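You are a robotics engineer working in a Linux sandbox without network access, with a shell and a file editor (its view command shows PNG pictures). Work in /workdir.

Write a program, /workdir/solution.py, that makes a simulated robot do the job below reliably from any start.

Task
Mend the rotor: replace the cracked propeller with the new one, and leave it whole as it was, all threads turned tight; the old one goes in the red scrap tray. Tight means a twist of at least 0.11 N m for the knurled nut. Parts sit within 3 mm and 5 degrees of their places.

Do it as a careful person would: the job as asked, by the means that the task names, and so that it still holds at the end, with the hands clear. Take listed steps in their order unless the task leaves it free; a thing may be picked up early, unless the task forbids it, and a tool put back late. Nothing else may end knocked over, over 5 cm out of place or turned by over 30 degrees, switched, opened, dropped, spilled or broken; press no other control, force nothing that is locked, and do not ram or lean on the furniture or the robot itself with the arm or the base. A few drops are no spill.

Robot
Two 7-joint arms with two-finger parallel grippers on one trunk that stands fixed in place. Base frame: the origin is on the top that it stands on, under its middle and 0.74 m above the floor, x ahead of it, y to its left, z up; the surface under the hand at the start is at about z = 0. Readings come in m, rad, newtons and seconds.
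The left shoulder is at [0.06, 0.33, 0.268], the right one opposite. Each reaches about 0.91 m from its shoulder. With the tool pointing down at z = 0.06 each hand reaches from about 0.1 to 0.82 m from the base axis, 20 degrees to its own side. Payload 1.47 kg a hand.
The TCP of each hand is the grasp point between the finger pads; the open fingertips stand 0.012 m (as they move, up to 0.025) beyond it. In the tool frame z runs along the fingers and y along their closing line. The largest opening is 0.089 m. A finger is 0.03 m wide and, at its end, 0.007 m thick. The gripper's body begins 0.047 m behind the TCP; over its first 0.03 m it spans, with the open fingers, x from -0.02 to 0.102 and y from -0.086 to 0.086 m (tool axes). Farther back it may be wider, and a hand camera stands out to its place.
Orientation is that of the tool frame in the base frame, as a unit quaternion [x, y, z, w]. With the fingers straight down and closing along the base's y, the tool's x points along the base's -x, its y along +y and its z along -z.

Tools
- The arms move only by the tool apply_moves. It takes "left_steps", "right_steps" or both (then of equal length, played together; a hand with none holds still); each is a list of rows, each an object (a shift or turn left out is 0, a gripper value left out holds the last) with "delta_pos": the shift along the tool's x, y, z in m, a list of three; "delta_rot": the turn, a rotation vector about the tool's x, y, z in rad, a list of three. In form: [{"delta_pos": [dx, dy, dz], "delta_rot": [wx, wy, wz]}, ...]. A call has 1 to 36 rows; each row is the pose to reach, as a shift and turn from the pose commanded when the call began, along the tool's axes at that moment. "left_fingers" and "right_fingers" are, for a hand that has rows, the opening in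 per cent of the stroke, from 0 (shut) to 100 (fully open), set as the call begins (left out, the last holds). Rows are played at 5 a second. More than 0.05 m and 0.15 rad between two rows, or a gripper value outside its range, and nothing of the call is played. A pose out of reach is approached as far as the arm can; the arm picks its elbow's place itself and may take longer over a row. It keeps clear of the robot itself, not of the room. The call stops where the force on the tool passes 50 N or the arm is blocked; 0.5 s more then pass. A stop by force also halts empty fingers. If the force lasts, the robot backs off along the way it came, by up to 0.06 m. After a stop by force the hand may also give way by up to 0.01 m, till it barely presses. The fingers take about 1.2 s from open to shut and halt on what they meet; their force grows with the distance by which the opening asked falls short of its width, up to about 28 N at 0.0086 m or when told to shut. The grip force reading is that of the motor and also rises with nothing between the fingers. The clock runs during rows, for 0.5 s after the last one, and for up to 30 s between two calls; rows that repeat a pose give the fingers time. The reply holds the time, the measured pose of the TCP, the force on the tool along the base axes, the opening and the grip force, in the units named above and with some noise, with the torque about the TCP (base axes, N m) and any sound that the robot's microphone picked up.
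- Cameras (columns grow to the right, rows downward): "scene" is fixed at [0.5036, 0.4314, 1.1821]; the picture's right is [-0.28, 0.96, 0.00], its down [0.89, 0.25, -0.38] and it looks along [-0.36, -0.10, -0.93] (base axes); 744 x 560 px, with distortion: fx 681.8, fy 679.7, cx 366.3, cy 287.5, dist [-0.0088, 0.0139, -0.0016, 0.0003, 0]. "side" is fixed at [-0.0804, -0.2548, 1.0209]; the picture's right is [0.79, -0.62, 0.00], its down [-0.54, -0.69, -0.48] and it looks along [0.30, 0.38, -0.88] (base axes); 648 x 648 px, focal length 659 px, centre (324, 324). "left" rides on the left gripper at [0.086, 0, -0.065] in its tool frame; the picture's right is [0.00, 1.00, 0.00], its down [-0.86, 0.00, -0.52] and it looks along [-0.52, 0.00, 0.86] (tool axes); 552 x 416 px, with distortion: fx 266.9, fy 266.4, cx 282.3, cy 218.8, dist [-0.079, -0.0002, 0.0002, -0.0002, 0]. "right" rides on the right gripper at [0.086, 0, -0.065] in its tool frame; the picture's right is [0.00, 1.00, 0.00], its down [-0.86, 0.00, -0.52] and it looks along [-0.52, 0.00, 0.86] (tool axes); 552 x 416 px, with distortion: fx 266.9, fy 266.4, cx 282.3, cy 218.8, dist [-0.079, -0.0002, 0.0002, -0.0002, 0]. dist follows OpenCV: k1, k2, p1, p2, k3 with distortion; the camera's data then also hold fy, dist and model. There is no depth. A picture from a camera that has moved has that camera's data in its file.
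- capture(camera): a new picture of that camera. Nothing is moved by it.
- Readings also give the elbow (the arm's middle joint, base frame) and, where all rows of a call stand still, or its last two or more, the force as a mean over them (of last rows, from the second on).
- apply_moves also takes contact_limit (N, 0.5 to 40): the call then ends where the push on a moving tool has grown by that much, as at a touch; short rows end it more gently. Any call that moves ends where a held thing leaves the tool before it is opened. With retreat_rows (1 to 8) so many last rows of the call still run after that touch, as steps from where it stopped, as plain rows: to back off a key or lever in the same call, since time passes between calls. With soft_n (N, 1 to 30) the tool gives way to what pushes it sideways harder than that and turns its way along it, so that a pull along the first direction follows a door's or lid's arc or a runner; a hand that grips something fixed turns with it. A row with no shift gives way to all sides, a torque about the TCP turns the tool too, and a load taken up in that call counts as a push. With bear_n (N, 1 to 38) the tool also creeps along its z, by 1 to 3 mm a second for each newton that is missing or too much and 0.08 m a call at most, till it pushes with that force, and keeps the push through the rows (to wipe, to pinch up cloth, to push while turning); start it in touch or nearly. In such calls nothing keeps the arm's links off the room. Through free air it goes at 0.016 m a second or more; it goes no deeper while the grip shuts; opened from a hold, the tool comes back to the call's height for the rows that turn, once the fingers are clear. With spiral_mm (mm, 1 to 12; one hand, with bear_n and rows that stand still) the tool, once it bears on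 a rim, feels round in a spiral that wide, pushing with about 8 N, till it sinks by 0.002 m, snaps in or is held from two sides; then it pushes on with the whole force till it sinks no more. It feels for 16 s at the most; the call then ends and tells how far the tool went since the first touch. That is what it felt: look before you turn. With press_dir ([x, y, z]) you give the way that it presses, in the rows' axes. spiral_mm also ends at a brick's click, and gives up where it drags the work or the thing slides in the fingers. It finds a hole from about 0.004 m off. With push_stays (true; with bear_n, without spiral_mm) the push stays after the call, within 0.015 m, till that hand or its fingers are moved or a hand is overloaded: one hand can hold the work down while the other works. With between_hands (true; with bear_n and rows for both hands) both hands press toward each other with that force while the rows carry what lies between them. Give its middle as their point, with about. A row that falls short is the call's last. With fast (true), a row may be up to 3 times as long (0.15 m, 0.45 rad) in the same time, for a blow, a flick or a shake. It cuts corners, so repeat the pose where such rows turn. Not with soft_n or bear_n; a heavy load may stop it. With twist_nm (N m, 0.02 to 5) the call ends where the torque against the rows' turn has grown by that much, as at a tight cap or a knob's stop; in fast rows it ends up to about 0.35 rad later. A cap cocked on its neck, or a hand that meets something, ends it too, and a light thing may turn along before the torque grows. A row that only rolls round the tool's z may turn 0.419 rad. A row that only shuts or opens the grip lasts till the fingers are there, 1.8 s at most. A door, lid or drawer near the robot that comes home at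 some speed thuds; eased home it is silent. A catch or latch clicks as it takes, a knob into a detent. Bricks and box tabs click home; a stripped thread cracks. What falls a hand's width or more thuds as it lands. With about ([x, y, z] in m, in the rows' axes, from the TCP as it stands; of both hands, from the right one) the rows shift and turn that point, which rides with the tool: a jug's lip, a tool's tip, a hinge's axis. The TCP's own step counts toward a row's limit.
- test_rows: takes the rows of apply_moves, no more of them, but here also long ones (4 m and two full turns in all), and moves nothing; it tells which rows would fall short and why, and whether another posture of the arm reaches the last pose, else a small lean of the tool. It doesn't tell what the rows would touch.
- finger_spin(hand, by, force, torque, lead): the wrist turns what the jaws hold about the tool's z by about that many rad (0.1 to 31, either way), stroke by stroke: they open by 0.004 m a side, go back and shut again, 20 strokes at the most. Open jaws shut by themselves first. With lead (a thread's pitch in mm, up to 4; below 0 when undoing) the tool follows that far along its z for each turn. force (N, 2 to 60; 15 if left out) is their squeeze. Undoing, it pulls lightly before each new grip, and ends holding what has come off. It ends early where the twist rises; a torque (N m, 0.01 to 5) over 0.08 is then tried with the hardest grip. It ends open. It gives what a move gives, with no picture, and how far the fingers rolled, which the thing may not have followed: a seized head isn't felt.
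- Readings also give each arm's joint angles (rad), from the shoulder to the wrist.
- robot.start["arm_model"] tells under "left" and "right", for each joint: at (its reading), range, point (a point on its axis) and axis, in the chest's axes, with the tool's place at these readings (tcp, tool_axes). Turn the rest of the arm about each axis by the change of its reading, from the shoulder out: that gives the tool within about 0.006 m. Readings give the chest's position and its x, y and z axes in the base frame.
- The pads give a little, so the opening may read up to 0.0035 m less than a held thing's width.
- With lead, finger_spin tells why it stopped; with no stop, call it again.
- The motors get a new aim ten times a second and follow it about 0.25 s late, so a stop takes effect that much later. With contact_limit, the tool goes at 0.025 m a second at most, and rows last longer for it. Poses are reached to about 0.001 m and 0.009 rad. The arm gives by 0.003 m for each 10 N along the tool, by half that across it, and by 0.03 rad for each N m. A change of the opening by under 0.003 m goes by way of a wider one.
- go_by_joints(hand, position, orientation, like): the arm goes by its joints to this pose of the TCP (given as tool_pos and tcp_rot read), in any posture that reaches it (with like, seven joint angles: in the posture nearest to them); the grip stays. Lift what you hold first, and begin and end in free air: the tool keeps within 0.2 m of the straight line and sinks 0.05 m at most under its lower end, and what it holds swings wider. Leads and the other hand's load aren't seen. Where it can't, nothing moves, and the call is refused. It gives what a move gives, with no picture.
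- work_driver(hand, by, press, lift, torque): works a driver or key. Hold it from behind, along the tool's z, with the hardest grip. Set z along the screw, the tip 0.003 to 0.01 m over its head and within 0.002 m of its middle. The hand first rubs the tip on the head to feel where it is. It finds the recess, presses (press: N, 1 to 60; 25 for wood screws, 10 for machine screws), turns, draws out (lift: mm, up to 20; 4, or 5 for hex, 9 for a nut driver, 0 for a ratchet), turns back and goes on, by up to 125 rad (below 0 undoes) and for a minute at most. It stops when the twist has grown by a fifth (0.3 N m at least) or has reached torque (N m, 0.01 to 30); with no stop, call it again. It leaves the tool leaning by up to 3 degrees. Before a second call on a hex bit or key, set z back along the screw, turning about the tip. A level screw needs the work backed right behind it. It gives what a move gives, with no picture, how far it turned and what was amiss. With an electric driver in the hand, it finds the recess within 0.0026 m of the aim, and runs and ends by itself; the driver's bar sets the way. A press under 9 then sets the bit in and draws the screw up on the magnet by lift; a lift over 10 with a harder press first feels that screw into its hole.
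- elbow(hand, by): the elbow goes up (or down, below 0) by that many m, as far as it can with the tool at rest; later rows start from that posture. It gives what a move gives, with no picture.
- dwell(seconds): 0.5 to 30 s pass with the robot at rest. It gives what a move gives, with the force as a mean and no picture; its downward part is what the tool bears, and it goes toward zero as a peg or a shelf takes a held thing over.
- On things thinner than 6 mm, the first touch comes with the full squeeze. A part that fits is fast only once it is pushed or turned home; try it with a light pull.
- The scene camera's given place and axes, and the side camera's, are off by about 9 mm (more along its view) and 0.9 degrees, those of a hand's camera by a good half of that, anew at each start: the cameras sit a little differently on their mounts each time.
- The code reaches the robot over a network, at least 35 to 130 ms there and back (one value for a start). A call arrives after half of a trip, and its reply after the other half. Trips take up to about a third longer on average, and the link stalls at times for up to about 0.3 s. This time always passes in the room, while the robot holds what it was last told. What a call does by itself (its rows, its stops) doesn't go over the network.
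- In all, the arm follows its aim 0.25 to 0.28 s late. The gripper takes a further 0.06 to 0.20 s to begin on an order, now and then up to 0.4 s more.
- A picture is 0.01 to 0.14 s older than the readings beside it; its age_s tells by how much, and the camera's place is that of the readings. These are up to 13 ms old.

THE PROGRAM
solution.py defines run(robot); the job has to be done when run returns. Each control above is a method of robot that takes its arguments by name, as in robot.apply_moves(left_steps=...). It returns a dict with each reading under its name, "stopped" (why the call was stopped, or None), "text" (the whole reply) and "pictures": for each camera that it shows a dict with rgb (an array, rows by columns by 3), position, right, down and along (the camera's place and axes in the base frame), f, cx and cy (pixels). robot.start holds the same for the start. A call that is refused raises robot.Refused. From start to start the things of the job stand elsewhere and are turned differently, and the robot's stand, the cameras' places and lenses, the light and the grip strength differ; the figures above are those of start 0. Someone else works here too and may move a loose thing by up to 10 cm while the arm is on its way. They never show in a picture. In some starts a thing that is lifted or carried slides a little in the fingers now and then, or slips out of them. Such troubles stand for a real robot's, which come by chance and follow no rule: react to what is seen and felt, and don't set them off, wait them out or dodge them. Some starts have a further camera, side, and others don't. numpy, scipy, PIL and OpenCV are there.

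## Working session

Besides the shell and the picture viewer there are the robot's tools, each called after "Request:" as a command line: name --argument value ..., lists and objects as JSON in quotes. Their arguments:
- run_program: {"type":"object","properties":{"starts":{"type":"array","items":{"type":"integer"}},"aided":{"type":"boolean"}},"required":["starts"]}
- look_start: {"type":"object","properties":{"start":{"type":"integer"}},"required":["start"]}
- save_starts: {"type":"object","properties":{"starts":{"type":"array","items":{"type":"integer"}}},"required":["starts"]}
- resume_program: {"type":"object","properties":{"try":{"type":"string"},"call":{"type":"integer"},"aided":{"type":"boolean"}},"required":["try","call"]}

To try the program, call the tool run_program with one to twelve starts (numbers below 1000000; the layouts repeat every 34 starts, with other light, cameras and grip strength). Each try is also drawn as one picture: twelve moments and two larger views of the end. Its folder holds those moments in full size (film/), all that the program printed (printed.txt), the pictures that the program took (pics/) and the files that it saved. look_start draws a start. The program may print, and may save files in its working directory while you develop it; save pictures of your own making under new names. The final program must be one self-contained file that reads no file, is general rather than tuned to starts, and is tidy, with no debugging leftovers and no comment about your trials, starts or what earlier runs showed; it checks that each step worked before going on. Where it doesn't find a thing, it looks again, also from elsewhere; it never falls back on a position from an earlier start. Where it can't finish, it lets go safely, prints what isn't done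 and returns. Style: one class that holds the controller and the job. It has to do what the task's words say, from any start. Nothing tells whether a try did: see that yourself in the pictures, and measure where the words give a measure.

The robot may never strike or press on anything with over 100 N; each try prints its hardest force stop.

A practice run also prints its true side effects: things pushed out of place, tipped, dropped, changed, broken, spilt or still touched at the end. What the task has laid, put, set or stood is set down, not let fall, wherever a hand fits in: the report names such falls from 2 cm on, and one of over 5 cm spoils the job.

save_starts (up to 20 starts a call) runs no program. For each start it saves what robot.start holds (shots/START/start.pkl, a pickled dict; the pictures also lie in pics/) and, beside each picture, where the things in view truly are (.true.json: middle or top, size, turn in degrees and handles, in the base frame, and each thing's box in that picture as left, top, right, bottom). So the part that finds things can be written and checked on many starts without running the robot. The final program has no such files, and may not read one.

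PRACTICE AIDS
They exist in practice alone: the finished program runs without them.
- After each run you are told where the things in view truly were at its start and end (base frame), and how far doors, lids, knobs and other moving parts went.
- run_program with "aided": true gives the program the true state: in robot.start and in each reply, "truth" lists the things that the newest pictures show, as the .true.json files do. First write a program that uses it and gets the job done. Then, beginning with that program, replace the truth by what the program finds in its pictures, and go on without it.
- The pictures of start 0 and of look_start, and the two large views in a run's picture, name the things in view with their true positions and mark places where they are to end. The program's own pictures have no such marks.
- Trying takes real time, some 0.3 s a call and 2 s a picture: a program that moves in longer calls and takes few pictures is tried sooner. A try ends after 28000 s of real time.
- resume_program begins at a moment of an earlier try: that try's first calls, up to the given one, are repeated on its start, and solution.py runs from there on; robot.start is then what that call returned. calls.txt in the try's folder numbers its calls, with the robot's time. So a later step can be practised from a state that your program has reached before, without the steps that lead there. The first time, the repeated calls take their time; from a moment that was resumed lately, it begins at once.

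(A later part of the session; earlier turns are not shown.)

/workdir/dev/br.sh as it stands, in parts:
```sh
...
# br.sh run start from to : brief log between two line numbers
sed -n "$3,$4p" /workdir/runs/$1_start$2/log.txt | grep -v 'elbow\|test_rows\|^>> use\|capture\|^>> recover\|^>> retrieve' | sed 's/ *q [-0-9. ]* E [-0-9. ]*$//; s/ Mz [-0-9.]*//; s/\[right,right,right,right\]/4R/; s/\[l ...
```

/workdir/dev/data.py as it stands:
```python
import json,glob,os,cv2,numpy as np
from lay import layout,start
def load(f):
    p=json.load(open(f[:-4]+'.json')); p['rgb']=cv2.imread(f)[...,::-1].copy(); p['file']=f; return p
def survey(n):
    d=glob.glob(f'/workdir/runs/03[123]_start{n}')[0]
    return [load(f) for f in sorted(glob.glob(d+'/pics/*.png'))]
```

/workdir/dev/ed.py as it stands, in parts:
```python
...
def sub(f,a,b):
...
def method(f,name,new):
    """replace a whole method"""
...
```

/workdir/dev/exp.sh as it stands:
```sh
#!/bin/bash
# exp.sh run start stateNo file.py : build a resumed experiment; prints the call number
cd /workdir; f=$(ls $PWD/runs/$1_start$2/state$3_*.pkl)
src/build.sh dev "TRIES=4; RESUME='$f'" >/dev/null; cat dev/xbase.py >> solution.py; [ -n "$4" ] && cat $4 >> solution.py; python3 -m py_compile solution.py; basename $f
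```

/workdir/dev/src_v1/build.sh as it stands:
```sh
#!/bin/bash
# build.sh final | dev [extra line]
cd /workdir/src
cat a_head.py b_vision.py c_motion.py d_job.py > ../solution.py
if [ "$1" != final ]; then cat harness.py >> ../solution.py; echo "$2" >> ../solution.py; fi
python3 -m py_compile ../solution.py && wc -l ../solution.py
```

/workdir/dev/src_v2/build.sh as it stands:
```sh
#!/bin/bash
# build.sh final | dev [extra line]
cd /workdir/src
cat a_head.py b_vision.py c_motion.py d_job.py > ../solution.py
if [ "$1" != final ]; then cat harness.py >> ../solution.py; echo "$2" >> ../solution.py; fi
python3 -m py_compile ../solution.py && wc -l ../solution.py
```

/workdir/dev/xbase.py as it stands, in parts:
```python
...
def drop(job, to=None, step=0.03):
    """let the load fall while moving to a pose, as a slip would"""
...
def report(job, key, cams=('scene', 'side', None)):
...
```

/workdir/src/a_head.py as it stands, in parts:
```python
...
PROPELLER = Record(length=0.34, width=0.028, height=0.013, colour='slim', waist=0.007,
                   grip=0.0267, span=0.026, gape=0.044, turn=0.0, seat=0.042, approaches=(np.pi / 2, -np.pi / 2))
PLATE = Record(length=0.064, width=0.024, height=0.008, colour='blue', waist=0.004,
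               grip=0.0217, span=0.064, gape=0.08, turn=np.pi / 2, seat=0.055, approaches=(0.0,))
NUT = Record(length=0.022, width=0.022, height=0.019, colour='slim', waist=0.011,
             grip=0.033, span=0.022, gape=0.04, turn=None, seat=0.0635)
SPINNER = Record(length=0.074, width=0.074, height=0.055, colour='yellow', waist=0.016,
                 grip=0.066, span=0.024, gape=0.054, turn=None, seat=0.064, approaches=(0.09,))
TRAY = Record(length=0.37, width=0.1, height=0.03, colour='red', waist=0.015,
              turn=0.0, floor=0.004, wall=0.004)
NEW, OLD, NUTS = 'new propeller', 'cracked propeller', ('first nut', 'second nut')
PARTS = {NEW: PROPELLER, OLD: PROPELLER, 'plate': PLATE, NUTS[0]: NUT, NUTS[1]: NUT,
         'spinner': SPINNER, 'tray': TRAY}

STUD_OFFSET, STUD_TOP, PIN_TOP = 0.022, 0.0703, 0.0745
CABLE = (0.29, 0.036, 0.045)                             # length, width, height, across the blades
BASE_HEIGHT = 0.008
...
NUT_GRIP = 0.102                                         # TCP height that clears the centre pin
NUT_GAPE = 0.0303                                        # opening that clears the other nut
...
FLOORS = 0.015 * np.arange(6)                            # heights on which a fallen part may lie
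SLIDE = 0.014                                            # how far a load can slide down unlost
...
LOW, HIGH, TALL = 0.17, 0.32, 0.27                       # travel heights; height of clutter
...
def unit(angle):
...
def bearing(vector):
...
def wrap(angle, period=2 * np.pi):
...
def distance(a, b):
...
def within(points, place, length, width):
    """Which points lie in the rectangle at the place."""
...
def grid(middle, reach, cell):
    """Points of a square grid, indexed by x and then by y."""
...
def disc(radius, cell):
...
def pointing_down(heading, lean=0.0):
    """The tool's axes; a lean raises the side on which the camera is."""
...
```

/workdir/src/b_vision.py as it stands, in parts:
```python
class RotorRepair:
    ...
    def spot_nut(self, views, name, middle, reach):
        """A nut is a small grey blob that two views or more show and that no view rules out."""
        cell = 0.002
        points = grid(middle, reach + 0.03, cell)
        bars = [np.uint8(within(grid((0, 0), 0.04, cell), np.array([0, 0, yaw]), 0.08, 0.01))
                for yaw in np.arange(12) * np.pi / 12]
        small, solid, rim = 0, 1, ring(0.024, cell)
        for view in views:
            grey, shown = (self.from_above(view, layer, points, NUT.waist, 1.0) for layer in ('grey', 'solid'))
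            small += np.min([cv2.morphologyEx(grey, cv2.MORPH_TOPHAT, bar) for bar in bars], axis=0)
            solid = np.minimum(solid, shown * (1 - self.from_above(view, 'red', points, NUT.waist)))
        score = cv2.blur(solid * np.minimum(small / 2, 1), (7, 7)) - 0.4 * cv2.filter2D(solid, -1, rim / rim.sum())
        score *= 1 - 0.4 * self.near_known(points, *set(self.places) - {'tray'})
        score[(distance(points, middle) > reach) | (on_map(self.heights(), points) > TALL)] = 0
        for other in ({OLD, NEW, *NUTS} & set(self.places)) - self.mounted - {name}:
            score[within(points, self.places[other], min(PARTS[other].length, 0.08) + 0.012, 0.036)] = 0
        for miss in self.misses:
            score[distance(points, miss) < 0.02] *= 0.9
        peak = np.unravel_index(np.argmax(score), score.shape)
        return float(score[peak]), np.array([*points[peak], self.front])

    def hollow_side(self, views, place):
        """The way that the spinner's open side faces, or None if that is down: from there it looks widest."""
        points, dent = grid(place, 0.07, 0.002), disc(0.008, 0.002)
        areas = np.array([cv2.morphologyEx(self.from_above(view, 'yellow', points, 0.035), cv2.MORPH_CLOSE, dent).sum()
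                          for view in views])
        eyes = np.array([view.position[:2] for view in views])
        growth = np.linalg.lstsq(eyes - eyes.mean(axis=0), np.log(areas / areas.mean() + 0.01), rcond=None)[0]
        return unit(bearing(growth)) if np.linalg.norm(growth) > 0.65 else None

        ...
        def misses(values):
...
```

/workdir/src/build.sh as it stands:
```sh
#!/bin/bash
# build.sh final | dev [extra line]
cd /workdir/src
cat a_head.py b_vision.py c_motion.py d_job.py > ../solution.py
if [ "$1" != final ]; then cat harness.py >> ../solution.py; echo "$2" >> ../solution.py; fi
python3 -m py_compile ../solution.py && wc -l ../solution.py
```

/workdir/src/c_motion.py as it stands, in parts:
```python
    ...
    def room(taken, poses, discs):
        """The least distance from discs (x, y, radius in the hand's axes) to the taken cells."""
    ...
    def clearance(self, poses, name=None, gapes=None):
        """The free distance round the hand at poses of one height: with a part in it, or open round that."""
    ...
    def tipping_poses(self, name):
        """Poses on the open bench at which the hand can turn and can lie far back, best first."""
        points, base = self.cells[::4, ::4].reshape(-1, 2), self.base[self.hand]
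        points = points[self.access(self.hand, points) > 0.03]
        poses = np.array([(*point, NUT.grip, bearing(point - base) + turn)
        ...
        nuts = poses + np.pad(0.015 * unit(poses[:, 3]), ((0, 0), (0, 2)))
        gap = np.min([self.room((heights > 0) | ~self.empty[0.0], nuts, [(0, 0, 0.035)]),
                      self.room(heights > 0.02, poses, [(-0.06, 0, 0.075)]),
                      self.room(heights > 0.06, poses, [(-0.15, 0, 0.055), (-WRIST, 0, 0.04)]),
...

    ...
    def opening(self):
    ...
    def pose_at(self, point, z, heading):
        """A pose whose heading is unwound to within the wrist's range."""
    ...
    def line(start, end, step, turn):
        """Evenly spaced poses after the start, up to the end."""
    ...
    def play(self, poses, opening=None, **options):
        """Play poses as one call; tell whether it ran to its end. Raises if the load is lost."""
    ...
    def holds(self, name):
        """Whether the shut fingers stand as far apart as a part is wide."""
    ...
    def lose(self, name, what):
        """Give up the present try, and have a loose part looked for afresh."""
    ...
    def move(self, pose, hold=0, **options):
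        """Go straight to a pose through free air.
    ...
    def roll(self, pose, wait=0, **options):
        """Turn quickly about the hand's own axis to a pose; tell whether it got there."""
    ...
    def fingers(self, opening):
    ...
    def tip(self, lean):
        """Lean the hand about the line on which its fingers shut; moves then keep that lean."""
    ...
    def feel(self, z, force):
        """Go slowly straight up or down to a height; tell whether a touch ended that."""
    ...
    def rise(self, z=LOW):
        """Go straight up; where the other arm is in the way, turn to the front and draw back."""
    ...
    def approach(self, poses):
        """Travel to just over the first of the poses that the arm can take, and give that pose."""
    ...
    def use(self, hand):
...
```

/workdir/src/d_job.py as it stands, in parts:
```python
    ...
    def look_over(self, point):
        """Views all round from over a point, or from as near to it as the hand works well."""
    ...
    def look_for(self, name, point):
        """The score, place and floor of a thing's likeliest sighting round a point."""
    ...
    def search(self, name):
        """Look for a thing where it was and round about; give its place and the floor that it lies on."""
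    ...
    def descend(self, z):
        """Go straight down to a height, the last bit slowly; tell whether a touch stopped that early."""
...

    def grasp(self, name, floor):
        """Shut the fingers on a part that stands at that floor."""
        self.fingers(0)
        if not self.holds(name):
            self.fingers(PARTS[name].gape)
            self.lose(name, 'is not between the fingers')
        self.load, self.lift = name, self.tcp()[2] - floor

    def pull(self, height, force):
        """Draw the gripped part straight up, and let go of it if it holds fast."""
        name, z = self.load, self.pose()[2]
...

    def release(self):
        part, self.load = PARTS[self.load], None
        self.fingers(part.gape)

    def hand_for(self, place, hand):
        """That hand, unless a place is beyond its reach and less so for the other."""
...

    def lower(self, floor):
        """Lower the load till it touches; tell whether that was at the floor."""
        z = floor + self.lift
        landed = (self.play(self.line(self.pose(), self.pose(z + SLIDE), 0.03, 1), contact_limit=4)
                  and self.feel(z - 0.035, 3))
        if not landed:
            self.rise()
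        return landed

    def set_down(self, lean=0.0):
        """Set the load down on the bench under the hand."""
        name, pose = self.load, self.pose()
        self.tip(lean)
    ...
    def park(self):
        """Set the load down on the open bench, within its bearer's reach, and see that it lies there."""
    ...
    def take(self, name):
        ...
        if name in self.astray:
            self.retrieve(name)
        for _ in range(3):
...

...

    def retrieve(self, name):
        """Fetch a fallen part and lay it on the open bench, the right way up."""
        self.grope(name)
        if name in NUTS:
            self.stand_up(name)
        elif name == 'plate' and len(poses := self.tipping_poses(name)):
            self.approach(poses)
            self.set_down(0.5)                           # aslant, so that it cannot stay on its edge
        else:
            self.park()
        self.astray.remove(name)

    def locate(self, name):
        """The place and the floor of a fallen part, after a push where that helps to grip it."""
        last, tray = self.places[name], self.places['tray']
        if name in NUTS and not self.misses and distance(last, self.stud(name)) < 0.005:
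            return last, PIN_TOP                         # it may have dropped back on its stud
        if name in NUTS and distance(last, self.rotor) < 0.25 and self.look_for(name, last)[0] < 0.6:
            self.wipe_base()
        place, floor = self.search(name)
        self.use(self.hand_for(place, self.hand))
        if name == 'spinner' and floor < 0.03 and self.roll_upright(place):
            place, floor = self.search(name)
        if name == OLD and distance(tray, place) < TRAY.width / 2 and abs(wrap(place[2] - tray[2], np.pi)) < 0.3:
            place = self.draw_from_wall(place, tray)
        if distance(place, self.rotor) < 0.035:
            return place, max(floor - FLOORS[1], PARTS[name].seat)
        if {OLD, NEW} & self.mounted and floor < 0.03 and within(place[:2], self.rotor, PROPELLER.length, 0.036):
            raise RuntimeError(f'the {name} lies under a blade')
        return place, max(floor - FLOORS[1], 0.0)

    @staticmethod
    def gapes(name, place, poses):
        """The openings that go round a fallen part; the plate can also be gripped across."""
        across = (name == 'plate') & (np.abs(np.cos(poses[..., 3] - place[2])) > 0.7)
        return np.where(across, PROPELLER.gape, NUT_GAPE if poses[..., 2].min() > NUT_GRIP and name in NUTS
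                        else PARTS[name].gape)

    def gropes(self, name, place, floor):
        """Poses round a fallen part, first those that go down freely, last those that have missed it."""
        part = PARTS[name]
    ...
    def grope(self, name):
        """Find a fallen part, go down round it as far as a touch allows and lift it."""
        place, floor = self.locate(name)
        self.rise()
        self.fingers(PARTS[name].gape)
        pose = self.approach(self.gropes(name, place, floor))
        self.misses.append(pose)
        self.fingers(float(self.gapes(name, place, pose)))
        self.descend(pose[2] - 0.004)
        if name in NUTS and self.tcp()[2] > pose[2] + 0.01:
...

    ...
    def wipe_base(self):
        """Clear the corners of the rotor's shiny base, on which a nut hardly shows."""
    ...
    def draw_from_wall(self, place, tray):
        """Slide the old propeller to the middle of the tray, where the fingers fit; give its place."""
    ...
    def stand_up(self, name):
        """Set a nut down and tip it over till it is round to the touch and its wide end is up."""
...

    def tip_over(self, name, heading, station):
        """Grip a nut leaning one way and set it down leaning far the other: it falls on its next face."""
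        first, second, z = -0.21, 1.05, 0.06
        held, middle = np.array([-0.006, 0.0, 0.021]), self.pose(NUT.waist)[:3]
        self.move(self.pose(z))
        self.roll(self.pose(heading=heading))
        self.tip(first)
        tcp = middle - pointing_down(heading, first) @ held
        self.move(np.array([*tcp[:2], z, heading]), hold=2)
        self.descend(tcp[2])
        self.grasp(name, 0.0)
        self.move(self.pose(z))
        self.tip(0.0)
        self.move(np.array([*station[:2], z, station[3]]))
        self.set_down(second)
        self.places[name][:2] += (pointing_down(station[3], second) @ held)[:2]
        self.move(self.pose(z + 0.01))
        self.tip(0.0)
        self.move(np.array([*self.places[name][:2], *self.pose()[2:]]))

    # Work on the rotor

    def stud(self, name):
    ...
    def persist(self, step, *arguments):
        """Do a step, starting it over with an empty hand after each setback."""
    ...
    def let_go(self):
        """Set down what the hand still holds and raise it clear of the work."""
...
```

```bash
cd /workdir; f=runs/059_start113/log.txt; grep -n '^!!' $f | sed -n 5,14p; n=$(grep -n 'INJECT new' $f | cut -d: -f1); sed -n "$n,+260p" $f | grep 'T .*new prop\|locate\|>> grasp\|touch\|!!\|search\|f.: 0.0' | sed 's/ *q [-0-9. ]* E [-0-9. ]*$//; s/ Mz [-0-9.]*//' | cut -c1-170 | head -50
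```

```text
587:!! INJECT new propeller
589:!! fit: RuntimeError the new propeller slipped out of the fingers
620:!! grasp: RuntimeError the new propeller is not between the fingers
652:!! grasp: RuntimeError the new propeller is not between the fingers
682:!! grasp: RuntimeError the new propeller is not between the fingers
717:!! grasp: RuntimeError the new propeller is not between the fingers
750:!! grasp: RuntimeError the new propeller is not between the fingers
969:!! sight_load: RuntimeError the second nut does not sit well in the fingers
!! INJECT new propeller
!! fit: RuntimeError the new propeller slipped out of the fingers
   T new propeller [0.188, 0.135, 0.007] -166.0 0; knurled nut [0.179, 0.16, 0.01] -110.0 0; spinner [0.341, 0.099, 0.028] 59.0 0;
   = search new propeller -> [[0.1845 0.1352 0.25  ],0.0000]
   = locate new propeller -> [[0.1845 0.1352 0.25  ],0.0000]
#504 t=855 R n=5 {'cl': 5} [0.1969, 0.136, 0.0428] psi 14.1 F [0.3, -0.4, 0.4] op 0.0443 ['row 5: touch']
>> grasp new propeller -0.0120
#505 t=858 R n=5 {'f': 0.0} [0.1968, 0.1363, 0.0426] psi 14.3 F [0.0, 0.4, 0.4] op 0.0
!! grasp: RuntimeError the new propeller is not between the fingers
   T new propeller [0.188, 0.134, 0.007] -166.0 0; knurled nut [0.178, 0.163, 0.01] -110.0 0;
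   = search new propeller -> [[0.1845 0.1352 0.25  ],0.0000]
   = locate new propeller -> [[0.1845 0.1352 0.25  ],0.0000]
#531 t=901 R n=5 {'cl': 5} [0.1858, 0.1375, 0.0424] psi 14.3 F [-0.2, -1.0, 1.3] op 0.0434 ['row 5: touch']
>> grasp new propeller -0.0120
#532 t=904 R n=5 {'f': 0.0} [0.1858, 0.1371, 0.0417] psi 14.2 F [0.4, -0.3, 0.0] op 0.0001
!! grasp: RuntimeError the new propeller is not between the fingers
   = search new propeller -> [[0.1845 0.1352 0.25  ],0.0000]
   = locate new propeller -> [[0.1845 0.1352 0.25  ],0.0000]
#556 t=946 R n=5 {'cl': 5} [0.191, 0.1385, 0.0423] psi -165.6 F [1.0, -1.2, 1.4] op 0.0443 ['row 5: touch']
>> grasp new propeller -0.0120
#557 t=948 R n=5 {'f': 0.0} [0.1914, 0.1372, 0.0413] psi -165.6 F [0.6, 0.3, -0.4] op 0.0002
!! grasp: RuntimeError the new propeller is not between the fingers
   = search new propeller -> [[0.1845 0.1352 0.25  ],0.0000]
   = locate new propeller -> [[0.1845 0.1352 0.25  ],0.0000]
#586 t=995 R n=5 {'cl': 5} [0.1779, 0.1336, 0.0421] psi 14.1 F [0.6, -0.1, 0.2] op 0.0437 ['row 5: touch']
>> grasp new propeller -0.0120
#587 t=998 R n=5 {'f': 0.0} [0.1779, 0.1335, 0.0418] psi 14.6 F [-0.6, -0.3, 0.7] op 0.0
!! grasp: RuntimeError the new propeller is not between the fingers
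   = search new propeller -> [[0.1845 0.1352 0.25  ],0.0000]
   = locate new propeller -> [[0.1845 0.1352 0.25  ],0.0000]
#614 t=1041 R n=5 {'cl': 5} [0.1691, 0.1321, 0.0418] psi -165.5 F [0.3, 0.3, 1.5] op 0.0438 ['row 5: touch']
>> grasp new propeller -0.0120
#615 t=1043 R n=5 {'f': 0.0} [0.1687, 0.1309, 0.0417] psi -165.6 F [0.3, 0.1, 0.3] op 0.0
!! grasp: RuntimeError the new propeller is not between the fingers
   = search new propeller -> [[0.1845 0.1352 0.25  ],0.0000]
   = locate new propeller -> [[0.1845 0.1352 0.25  ],0.0000]
#644 t=1090 R n=5 {'cl': 5} [0.1988, 0.1378, 0.0339] psi 14.1 F [0.3, 0.1, 1.9] op 0.0437 ['row 5: touch']
>> grasp new propeller -0.0120
#645 t=1093 R n=5 {'f': 0.0} [0.1977, 0.1376, 0.0334] psi 14.1 F [0.5, 0.8, 0.6] op 0.0258
#652 t=1113 R n=33 {'cl': 3} [0.1591, 0.0406, 0.0333] psi -59.7 F [-1.0, 0.1, -0.1] op 0.0258 ['row 20: touch']
   T new propeller [0.154, 0.049, 0.007] 120.0 0; knurled nut [0.173, 0.163, 0.01] -110.0 61;
>> grasp new propeller 0.0000
#666 t=1134 R n=5 {'f': 0.0} [0.1534, 0.0482, 0.0267] psi -59.5 F [0.0, 0.4, -0.7] op 0.0259
   T new propeller [0.153, 0.048, 0.007] 121.0 0;
   T new propeller [0.247, 0.299, 0.098] -90.0 0;
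#677 t=1153 R n=34 {'cl': 4} [0.2445, 0.3003, 0.0959] psi 89.8 F [0.3, 0.9, -0.5] op 0.0259 ['row 16: touch']
   T new propeller [0.245, 0.301, 0.049] -91.0 0;
```

```bash
cd /workdir; f=runs/059_start114/log.txt; n=$(grep -n 'INJECT first' $f | head -1| cut -d: -f1); sed -n "$n,\$p" $f | grep 'T .*nut\|locate\|>> grasp\|!!\|>> take_off\|>> screw_on\|>> fit\|>> stand_up\|>> tip_over' | sed 's/ *q [-0-9. ]* E [-0-9. ]*$//; s/ Mz [-0-9.]*//; s/knurled //g' | cut -c1-130 | head -120
```

```text
!! INJECT first nut
!! reach_nut: RuntimeError the first nut slipped out of the fingers
>> screw_on first nut
   = locate first nut -> [[0.2447 0.2213 0.008 ],0.0745]
>> grasp first nut 0.0625
!! grasp: RuntimeError the first nut is not between the fingers
>> screw_on first nut
   T nut [0.287, 0.673, 0.011] -76.0 90;
   = locate first nut -> [[0.1525 0.5273 0.0087],0.0000]
>> grasp first nut -0.0120
!! grasp: RuntimeError the first nut is not between the fingers
>> screw_on first nut
   = locate first nut -> [[0.1265 0.4793 0.0087],0.0000]
>> grasp first nut -0.0120
!! grasp: RuntimeError the first nut is not between the fingers
>> screw_on first nut
   = locate first nut -> [[0.1385 0.5033 0.0087],0.0000]
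>> grasp first nut -0.0120
!! grasp: RuntimeError the first nut is not between the fingers
>> screw_on first nut
   = locate first nut -> [[0.1585 0.5393 0.0087],0.0000]
>> grasp first nut -0.0120
!! grasp: RuntimeError the first nut is not between the fingers
>> screw_on first nut
   = locate first nut -> [[0.1325 0.4793 0.0087],0.0000]
>> grasp first nut -0.0120
!! grasp: RuntimeError the first nut is not between the fingers
>> take_off first nut
   = locate first nut -> [[0.1625 0.5453 0.0087],0.0000]
>> grasp first nut -0.0120
!! grasp: RuntimeError the first nut is not between the fingers
>> take_off first nut
   = locate first nut -> [[0.1425 0.4993 0.0087],0.0000]
>> grasp first nut -0.0120
!! grasp: RuntimeError the first nut is not between the fingers
>> take_off first nut
   = locate first nut -> [[0.1505 0.5193 0.0087],0.0000]
>> grasp first nut -0.0120
!! grasp: RuntimeError the first nut is not between the fingers
>> take_off first nut
   = locate first nut -> [[0.1965 0.6533 0.0087],0.0000]
>> grasp first nut -0.0120
!! grasp: RuntimeError the first nut is not between the fingers
>> take_off first nut
   = locate first nut -> [[0.1305 0.4613 0.0087],0.0000]
!! grope: RuntimeError the left arm cannot get to where it is needed
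>> take_off first nut
   = locate first nut -> [[0.1305 0.4613 0.0087],0.0000]
!! grope: RuntimeError the left arm cannot get to where it is needed
>> take_off first nut
   = locate first nut -> [[0.1305 0.4613 0.0087],0.0000]
!! grope: RuntimeError the left arm cannot get to where it is needed
>> take_off second nut
   = locate second nut -> [[ 0.348  -0.0539  0.0087],0.0000]
>> grasp second nut -0.0120
>> take_off plate
>> grasp plate 0.0550
   T clamp plate [0.321, -0.019, 0.004] -89.0 0; nut [0.341, 0.081, 0.011] 163.0 90;
>> take_off new propeller
>> grasp new propeller 0.0420
>> take_off first nut
   = locate first nut -> [[0.2447 0.2213 0.008 ],0.0745]
>> grasp first nut 0.0625
!! grasp: RuntimeError the first nut is not between the fingers
>> take_off first nut
   = locate first nut -> [[0.1585 0.5293 0.0087],0.0000]
>> grasp first nut -0.0120
!! grasp: RuntimeError the first nut is not between the fingers
>> take_off first nut
   = locate first nut -> [[0.2845 0.6793 0.0087],0.0000]
>> grasp first nut -0.0120
>> take_off second nut
   T nut [0.399, -0.002, 0.011] -52.0 90;
   = locate second nut -> [[0.34   0.08   0.0087],0.0000]
>> grasp second nut -0.0120
>> take_off plate
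>> take_off new propeller
>> fit new propeller
   T nut [0.342, 0.078, 0.011] 47.0 90;
>> grasp new propeller 0.0000
>> fit plate
>> grasp plate 0.0000
>> screw_on first nut
   = locate first nut -> [[ 0.4    -0.002   0.0087],0.0000]
>> grasp first nut -0.0120
>> stand_up first nut
>> tip_over first nut 2.0029 [ 0.34   -0.04    0.033   2.0029]
>> grasp first nut 0.0000
>> tip_over first nut 2.0029 [ 0.34   -0.04    0.033   2.0029]
>> grasp first nut 0.0000
>> tip_over first nut 2.0029 [ 0.34   -0.04    0.033   2.0029]
>> grasp first nut 0.0000
   T nut [0.334, -0.026, 0.01] 160.0 0;
>> grasp first nut 0.0000
   T nut [0.333, -0.026, 0.01] 160.0 0;
   T nut [0.245, 0.222, 0.094] 131.0 0;
>> screw_on second nut
   T nut [0.245, 0.222, 0.073] 137.0 0;
   = locate second nut -> [[0.342  0.078  0.0087],0.0000]
>> grasp second nut -0.0120
>> stand_up second nut
!! INJECT second nut
!! stand_up: RuntimeError the second nut slipped out of the fingers
>> screw_on second nut
   T nut [0.158, -0.02, 0.01] 157.0 0;
   = locate second nut -> [[ 0.155  -0.023   0.0087],0.0000]
>> grasp second nut -0.0120
>> stand_up second nut
!! stand_up: RuntimeError the second nut slipped out of the fingers
>> screw_on second nut
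   T nut [0.149, -0.109, 0.01] 124.0 180;
   = locate second nut -> [[ 0.148  -0.1093  0.0087],0.0000]
>> grasp second nut -0.0120
>> stand_up second nut
>> tip_over second nut 0.1588 [ 0.3    -0.08    0.033   0.1588]
>> grasp second nut 0.0000
>> tip_over second nut 0.1588 [ 0.3    -0.08    0.033   0.1588]
>> grasp second nut 0.0000
   T nut [0.314, -0.077, 0.01] -126.0 0;
>> grasp second nut 0.0000
```

```bash
cd /workdir; f=runs/059_start114/log.txt; n=$(grep -n 'INJECT first' $f | head -1| cut -d: -f1); sed -n "$n,+420p" $f | grep 'capture\|spot\|locate\|T ' | sed 's/\[right,right,right,right\]/4R/; s/\[left,left,left,left\]/4L/' | cut -c1-130 | head -70; cat dev/m3.py dev/m5.py dev/runlog.py dev/v4.py
```

```text
!! INJECT first nut
   = locate first nut -> [[0.2447 0.2213 0.008 ],0.0745]
#508 capture right
   T knurled nut [0.287, 0.673, 0.011] -76.0 90;
#511 capture right
#514 capture right
#517 capture right
#572 capture right
#575 capture right
#578 capture right
#581 capture right
#591 capture right
#594 capture right
#597 capture right
#600 capture right
#608 capture right
#611 capture right
#614 capture right
#617 capture right
   = spot 4R first nut [0.2425 0.4713] 0.2500 0.0000 -> [0.5584,[0.1525 0.5273 0.0087]]
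#638 capture right
#641 capture right
#644 capture right
#647 capture right
   = locate first nut -> [[0.1525 0.5273 0.0087],0.0000]
#681 capture left
   T cracked propeller [0.182, 0.62, 0.011] -110.0 0;
#684 capture left
#687 capture left
#690 capture left
#755 capture right
#758 capture right
#761 capture right
#764 capture right
#774 capture right
#777 capture right
#780 capture right
#783 capture right
#793 capture right
#796 capture right
#799 capture right
#802 capture right
   = spot 4R first nut [0.2425 0.4713] 0.2500 0.0000 -> [0.5316,[0.1265 0.4793 0.0087]]
#818 capture right
#821 capture right
#824 capture right
#827 capture right
   = locate first nut -> [[0.1265 0.4793 0.0087],0.0000]
from v4 import *
d=sys.argv[1]; ns=list(map(int,sys.argv[2:]))
C={n:f for n,c,f in caps('/workdir/runs/'+d)}
ims=[cv2.resize(cv2.imread(C[n]),(552,416)) for n in ns]
k=3 if len(ims)>4 else 2
while len(ims)%k: ims.append(ims[0]*0)
cv2.imwrite('/workdir/pics/m2.png',np.vstack([np.hstack(ims[i:i+k]) for i in range(0,len(ims),k)]))
from v4 import *
import pickle
# nut searches in old runs: best candidate of the new detector against the truth
def rounds(D):
    C={n:(cam,f) for n,cam,f in caps(D)}; L=open(D+'/log.txt').read().split('\n'); name=None; grp=[]; truth=None; out=[]; lastn=0
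    for l in L:
        m=re.match(r'>> grope (\w+ nut)',l)
        if m: name=m.group(1); grp=[]
        if l.startswith(('>> grasp','>> stand_up','!! ')): name=None
        if not name: continue
        m=re.findall(r'knurled nut \[([^]]*)\] \S+ (\d+)',l)
        if m and l.startswith('   T'): truth=[(np.array(a.split(','),float),b) for a,b in m]
        if "'f': 100.0" in l: grp=[]
        m=re.match(r'#(\d+) capture',l)
        if m:
            grp.append(int(m.group(1)))
            if len(grp)==4: out.append([name,grp[0],[C[n] for n in grp],None])
        if out and len(grp)==4: out[-1][3]=truth
    return out
for D in sorted(glob.glob('/workdir/runs/05[258]_start*')):
    R=rounds(D); sts=sorted(glob.glob(D+'/state*.pkl')); seen=set()
    for name,call,fs,truth in R:
        key=str(truth)
        if key in seen: continue
        k=max(i+1 for i,f in enumerate(sts) if int(f.split('_')[-1][:-4])<=call)
        j=job(D,k); j.mounted.discard(name); j.astray.add(name); j.misses=[]
        views=[j.develop(c,load(f)) for c,f in fs]; mid=np.mean([v.position[:2] for v in views],0)
        if not truth or min(S.distance(t,mid) for t,b in truth)>0.24: continue
        seen.add(key)
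        s,p=j.spot_nut(views,name,mid,0.25); e=min(S.distance(t,p) for t,b in truth)
        j.misses=[p]*30; s2,p2=j.spot_nut(views,name,mid,0.25)
        print(D[-12:],call,f'{s:.2f} err {e*1000:.0f}',np.round(p[:2],3),f'next {s2:.2f}',np.round(p2[:2],2),[(t.tolist(),b) for t,b in truth][:2])
"""captures of a run with the true places known at that time"""
import re,glob,json,numpy as np,sys
sys.path.insert(0,'/workdir/dev'); sys.path.insert(0,'/workdir')
from data import load
def captures(d):
    fs=[f for f in sorted(glob.glob(d+'/pics/*.png'),key=lambda f:int(f.split('/')[-1].split('_')[0])) if not f.split('/')[-1].startswith('000')]
    L=open(d+'/log.txt').read().split('\n'); out=[]; step=''; mount={}; hand='right'
    for i,l in enumerate(L):
        if l.startswith('>>'): step=l
        m=re.match(r'#(\d+) capture (\w+)',l)
        if m:
            hand=m.group(2); after=[]
            for k in L[i+1:]:
                if not k.startswith('   '): break
                after.append(k)
            out.append(dict(call=int(m.group(1)),cam=hand,step=step,after=after,mount=dict(mount),line=i))
        if l.startswith('   mount'): mount[hand]=np.array(l.split('[')[1].strip(' ]').split(),float)/1000
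    assert len(out)==len(fs),(len(out),len(fs))
    for o,f in zip(out,fs): o['file']=f
    return out
def job(d,k=None):
    import pickle,solution as S
    f=sorted(glob.glob(d+'/state*.pkl'))[-1 if k is None else k-1]; st=pickle.load(open(f,'rb'))
    class R: start=dict(st.pop('start'),pictures=dict.fromkeys(st.pop('cams'))); Refused=Exception
    j=S.RotorRepair(R); sh=j.cells.shape[:2]
    st['empty']={z:np.unpackbits(e)[:sh[0]*sh[1]].reshape(sh).astype(bool) for z,e in st['empty'].items()}
    j.__dict__.update(st); j.state=st['_state']; return j
import sys; sys.path.insert(0,'/workdir/dev')
from runlog import *
import solution as S, cv2
def caps(d):
    """captures of a resumed run: the last pictures in its folder"""
    fs=sorted(glob.glob(d+'/pics/*.png'),key=lambda f:int(f.split('/')[-1].split('_')[0]))
    c=[(int(m.group(1)),m.group(2)) for m in re.finditer(r'^#(\d+) capture (\w+)',open(d+'/log.txt').read(),re.M)]
    return [(n,cam,f) for (n,cam),f in zip(c,fs[-len(c):])]
def searches(d):
    """(name, middle, files of its views) for each look_down_on"""
    C={n:f for n,cam,f in caps(d)}; out=[]; last=[]
    for l in open(d+'/log.txt'):
        m=re.match(r'#(\d+) capture',l)
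        if m: last.append(C[int(m.group(1))]); new=True
        m=re.match(r'   = spot \[((?:\w+,)+\w+)\] (.*?) \[(.*?)\]',l)
        if m and new: out.append((m.group(2),np.array(m.group(3).split(),float),last[-len(m.group(1).split(',')):])); new=False
    return out
def top(a): return (np.clip(a,0,1)[::-1,::-1]*255).astype(np.uint8)
```

```bash
cd /workdir/dev; python3 m3.py 059_start114 608 611 614 617
```

```text
(no output)
```

View /workdir/pics/m2.png

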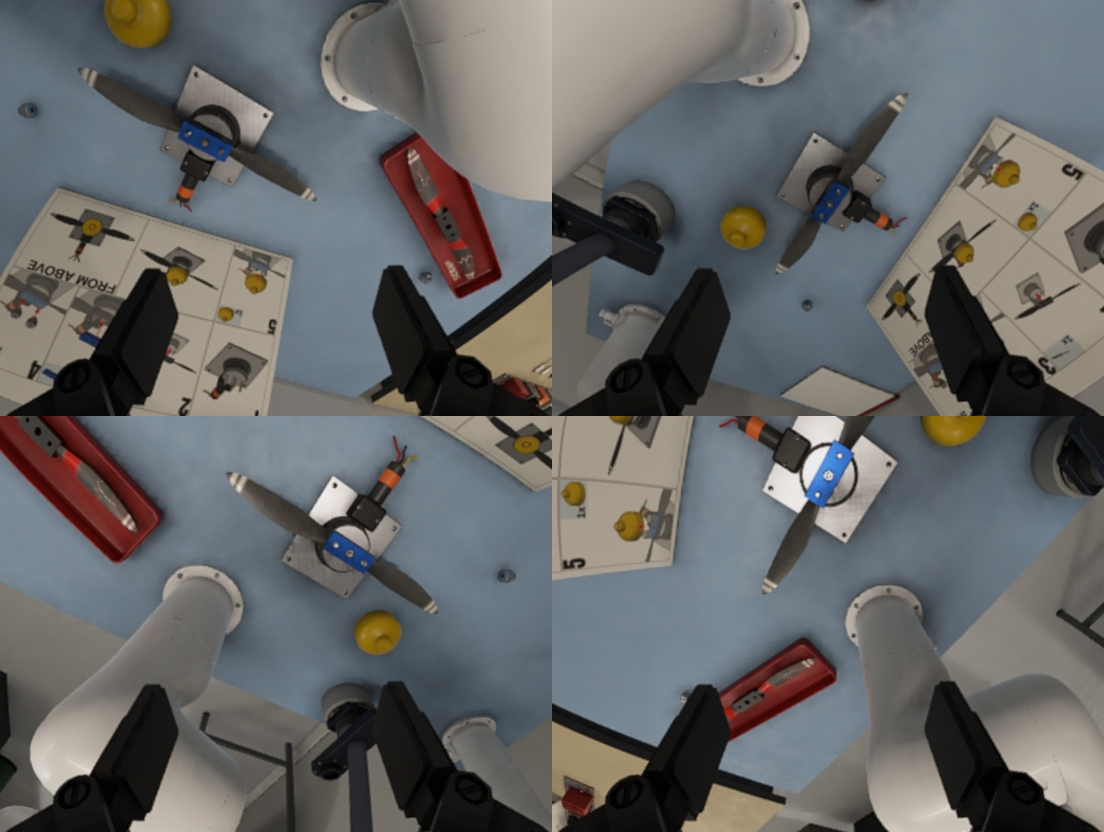

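```bash
cd /workdir; cp -r src dev/src_v3; python3 - <<'E'
import sys; sys.path.insert(0,'dev')
from ed import *
sub('b_vision.py',"""            score[within(points, self.places[other], min(PARTS[other].length, 0.08) + 0.012, 0.036)] = 0
""","""            covered = within(points, self.places[other], PARTS[other].length + 0.012, 0.036)
            score[covered] *= 0.0 if other in NUTS else 0.5
""")
sub('a_head.py',"""TRAY = Record(""","""BOWL = Record(grip=0.045, gape=0.089, turn=0.0)          # the spinner as it lies on its back
TRAY = Record(""")
method('d_job.py','lower','''
    def lower(self, floor):
        """Lower the load till it touches; tell whether that was at the floor. A fallen part hangs anyhow."""
        z, fallen = floor + self.lift, self.load in self.astray
        if self.play(self.line(self.pose(), self.pose(z + SLIDE), 0.03, 1), contact_limit=4):
            landed = self.feel(z - 0.035, 3) or fallen and self.feel(floor, 3)
        else:
            landed = fallen
        if not landed:
            self.rise()
        return landed
''')
method('d_job.py','release','''
    def release(self):
        name, self.load = self.load, None
        self.fingers(self.opening() + 0.018 if name in self.astray else PARTS[name].gape)
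''')
method('d_job.py','grasp','''
    def grasp(self, name, floor):
        """Shut the fingers on a part that stands at that floor."""
        gape = self.opening()
        self.fingers(0)
        if not self.holds(name):
            self.fingers(gape)
            self.lose(name, 'is not between the fingers')
        self.load, self.lift = name, self.tcp()[2] - floor
''')
method('d_job.py','retrieve','''
    def retrieve(self, name):
        """Fetch a fallen part and lay it on the open bench, the right way up."""
        self.grope(name)
        part, width = PARTS[name], self.opening()
        unsteady = part is PLATE or part is SPINNER and width < part.span - 0.004
        if part is NUT:
            self.stand_up(name)
        elif part is SPINNER and width > part.gape:
            self.turn_over(name)
        elif unsteady and len(stations := self.tipping_poses(name)):
            self.approach(stations)
            self.set_down(0.5)                           # aslant, so that it cannot stay on end
        else:
            self.park()
        self.astray.remove(name)
''')
method('d_job.py','locate','''
    def locate(self, name):
        """The place and the floor of a fallen part, and how it is to be gripped."""
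        part, last, tray = PARTS[name], self.places[name], self.places['tray']
        if part is NUT and not self.misses and distance(last, self.stud(name)) < 0.005:
            return last, PIN_TOP, part                   # it may have dropped back on its stud
        if part is NUT and distance(last, self.rotor) < 0.25 and self.look_for(name, last)[0] < 0.6:
            self.wipe_base()
        place, floor = self.search(name)
        self.use(self.hand_for(place, self.hand))
        if distance(place, self.rotor) < 0.035:
            return place, max(floor - FLOORS[1], part.seat), part
        if {OLD, NEW} & self.mounted and floor < 0.03 and within(place[:2], self.rotor, PROPELLER.length, 0.036):
            raise RuntimeError(f'the {name} lies under a blade')
        if name == OLD and distance(tray, place) < TRAY.width / 2 and abs(wrap(place[2] - tray[2], np.pi)) < 0.3:
            place = self.draw_from_wall(place, tray)
        if part is SPINNER and (way := self.hollow_side(self.look_over(place), place)) is not None:
            place = self.places[name] = np.array([*place[:2], bearing(-way)])
            part = BOWL
        return place, max(floor - FLOORS[1], 0.0), part
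''')
method('d_job.py','gapes','''
    @staticmethod
    def gapes(part, place, poses):
        """The openings that go round a fallen part; the plate can also be gripped across."""
        if part is NUT and poses[..., 2].min() > NUT_GRIP:
            return np.array(NUT_GAPE)
        across = (part is PLATE) & (np.abs(np.cos(poses[..., 3] - place[2])) > 0.7)
        return np.where(across, PROPELLER.gape, part.gape)
''')
method('d_job.py','gropes','''
    def gropes(self, name, place, floor, part):
        """Poses round a fallen part, first those that go down freely, last those that have missed it."""
        count = 12 if part.turn is None else 4 if part is PLATE else 2
        headings = place[2] + (part.turn or 0.0) + np.arange(count) * 2 * np.pi / count
        offsets = np.array([0, 0.008, -0.008, 0.015, -0.015]) * (2.5 if part is PROPELLER else 1)
        poses = np.array([self.pose_at(place[:2] - offset * unit(heading), floor + part.grip, heading)
                          for offset, heading in product(offsets, headings)])
        gapes = self.gapes(part, place, poses)
        cost = 0.0056 * (distance(poses, place) / offsets.max()) ** 2 - 0.1 * gapes - np.mean(
            [np.minimum(self.clearance(poses + [0, 0, up, 0], name, gapes), 0.012) for up in (0, 0.012, 0.03)], axis=0)
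        for miss in self.misses:
            cost += 0.02 * (distance(poses, miss) < 0.006) * (np.abs(wrap(poses[:, 3] - miss[3], np.pi)) < 0.6)
        return poses[np.argsort(cost + 0.0002 * np.abs(poses[:, 3] - self.pose()[3]))[:24]]
''')
sub('d_job.py',"""        place, floor = self.locate(name)
        self.rise()
        self.fingers(PARTS[name].gape)
        pose = self.approach(self.gropes(name, place, floor))
        self.misses.append(pose)
        self.fingers(float(self.gapes(name, place, pose)))
""","""        place, floor, part = self.locate(name)
        self.rise()
        self.fingers(part.gape)
        pose = self.approach(self.gropes(name, place, floor, part))
        self.misses.append(pose)
        self.fingers(float(self.gapes(part, place, pose)))
""")
method('d_job.py','roll_upright','''
    def turn_over(self, name):
        """Lay the spinner, held across its rim, with its hollow facing back, and tip it onto that."""
        turn = self.pose()[3] - self.places[name][2]
        laid = self.approach([self.pose_at(pose, BOWL.grip, pose[3] + turn) for pose in self.tipping_poses(name)])
        self.set_down()
        station = self.approach([self.pose_at(laid, BOWL.grip, laid[3] - turn)])
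        self.tip_over(name, station[3], station)
        self.rise()
''')
method('d_job.py','tip_over','''
    def tip_over(self, name, heading, station):
        """Grip a part leaning one way and set it down leaning far the other: it falls on its next face."""
        first, z, height, held = TIPPING[name]
        middle = self.pose(height)[:3]
        self.move(self.pose(z))
        self.roll(self.pose(heading=heading))
        self.tip(first)
        tcp = middle - pointing_down(heading, first) @ held
        self.move(np.array([*tcp[:2], z, heading]), hold=2)
        self.descend(tcp[2])
        self.grasp(name, 0.0)
        self.move(self.pose(z))
        self.tip(0.0)
        self.move(np.array([*station[:2], z, station[3]]))
        self.set_down(FAR_LEAN)
        self.places[name][:2] += (pointing_down(station[3], FAR_LEAN) @ held)[:2]
        self.move(self.pose(z + 0.01))
        self.tip(0.0)
        self.move(np.array([*self.places[name][:2], *self.pose()[2:]]))
''')
sub('a_head.py',"""
STUD_OFFSET, STUD_TOP""","""
# To tip a part over: the hand's first lean, its height between the grips, the height of the
# part's middle, and where that is held in the hand's axes. The last lean is the same for all.
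TIPPING = {'spinner': (-0.55, 0.11, 0.04, (0.0, 0.0, 0.0)),
           **dict.fromkeys(NUTS, (-0.21, 0.06, NUT.waist, (-0.006, 0.0, 0.021)))}
FAR_LEAN = 1.05

STUD_OFFSET, STUD_TOP""")
sub('b_vision.py',"""        points, dent = grid(place, 0.07, 0.002), disc(0.008, 0.002)
""","""        if len(views) < 3:
            return None
        points, dent = grid(place, 0.07, 0.002), disc(0.008, 0.002)
""")
sub('c_motion.py',"""        gap = np.min([self.room((heights > 0) | ~self.empty[0.0], nuts, [(0, 0, 0.035)]),
""","""        discs = [(0, 0, 0.06), (0.09, 0, 0.04)] if name == 'spinner' else [(0, 0, 0.035)]
        gap = np.min([self.room((heights > 0) | ~self.empty[0.0], nuts, discs),
""")
sub('harness.py',"roll_upright","turn_over")
E
src/build.sh dev; ls runs/059_start120/ runs/059_start119 runs/059_start113
```

```text
1586 ../solution.py
runs/059_start113:
calls.txt
film
film.png
log.txt
pics
printed.txt
solution.py
state01_23.pkl
state02_48.pkl
state03_48.pkl
state04_152.pkl
state05_174.pkl
state06_239.pkl
state07_304.pkl
state08_323.pkl
state09_343.pkl
state10_416.pkl
state11_679.pkl
state12_707.pkl
state13_775.pkl
state14_986.pkl
state15_998.pkl
state16_1012.pkl
state17_1086.pkl

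runs/059_start119:
calls.txt
film
film.png
log.txt
pics
printed.txt
solution.py
state01_24.pkl
state02_48.pkl
state03_48.pkl
state04_69.pkl
state05_89.pkl
state06_248.pkl
state07_332.pkl
state08_352.pkl
state09_372.pkl
state10_432.pkl
state11_489.pkl
state12_572.pkl
state13_1151.pkl
state14_1417.pkl
state15_1431.pkl
state16_1447.pkl
state17_1474.pkl

runs/059_start120/:
calls.txt
film
film.png
log.txt
pics
printed.txt
solution.py
state01_23.pkl
state02_48.pkl
state03_48.pkl
state04_117.pkl
state05_135.pkl
state06_208.pkl
state07_275.pkl
state08_299.pkl
state09_320.pkl
state10_380.pkl
state11_439.pkl
state12_467.pkl
state13_538.pkl
state14_609.pkl
state15_624.pkl
state16_639.pkl
state17_720.pkl
```

```bash
cd /workdir; cat > dev/x_spin.py <<'E'
TRIES=6
def EXPERIMENT(job):
    rng=np.random.default_rng(SEED)
    for k in range(6):
        n=job.robot.n
        job.persist(job.take,'spinner'); print('taken after',job.robot.n-n,'calls')
        here=job.pose(); to=job.pose_at(np.array([rng.uniform(.25,.42),rng.uniform(-.05,.1)]),LOW,here[3]+rng.uniform(-.8,.8))
        job.approach([to]); to=job.pose()+[rng.uniform(-.05,.05),rng.uniform(-.05,.05),0,rng.uniform(-.5,.5)]
        drop(job,to); job.rise(0.3); report(job,'spinner',('scene',None))
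    job.persist(job.fit,'spinner'); job.let_go()
E
dev/exp.sh 059 120 16 dev/x_spin.py
```

```text
state16_639.pkl
```

Request:
resume_program --try "059_start120" --call 639 --aided true

```text
start 120: the program ran to its end; ended at 2529 s after 889 calls; force stops 0; side effects: none; picture: runs/060_start120/film.png
truly, at the start (base frame, m): new propeller middle [0.254, -0.045, 0.007], turned -175.0 degrees; spinner middle [0.195, 0.25, 0.091], turned -90.0 degrees; cracked propeller middle [0.195, 0.25, 0.049], turned -90.0 degrees; red scrap tray top [0.276, 0.665, 0.004], turned -72.0 degrees; rotor leaflet middle [0.52, 0.219, 0.133], turned -85.0 degrees; scrap tray middle [0.276, 0.665, 0.015], turned -72.0 degrees
truly, at the end (base frame, m): new propeller middle [0.195, 0.25, 0.049], turned -90.0 degrees; spinner middle [0.195, 0.25, 0.091], turned -123.0 degrees; cracked propeller middle [0.279, 0.668, 0.011], turned -72.0 degrees; red scrap tray top [0.276, 0.665, 0.004], turned -72.0 degrees; rotor leaflet middle [0.521, 0.219, 0.133], turned -84.0 degrees
taken after 72 calls
spinner [([0.303, 0.007, 0.028], -22.0, 0)]
taken after 67 calls
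spinner [([0.422, 0.073, 0.036], 95.0, 91)]
Trying again: the spinner slipped out of the fingers.
Trying again: the spinner is hemmed in.
taken after 232 calls
spinner [([0.383, -0.02, 0.028], -78.0, 0)]
taken after 64 calls
spinner [([0.307, 0.057, 0.028], -31.0, 0)]
taken after 62 calls
spinner [([0.419, 0.049, 0.024], 105.0, 132)]
Trying again: the spinner does not show where it was.
taken after 222 calls
spinner [([0.373, 0.02, 0.025], -73.0, 133)]
calls 1528 sim 2529 real 778 cpu 52
```

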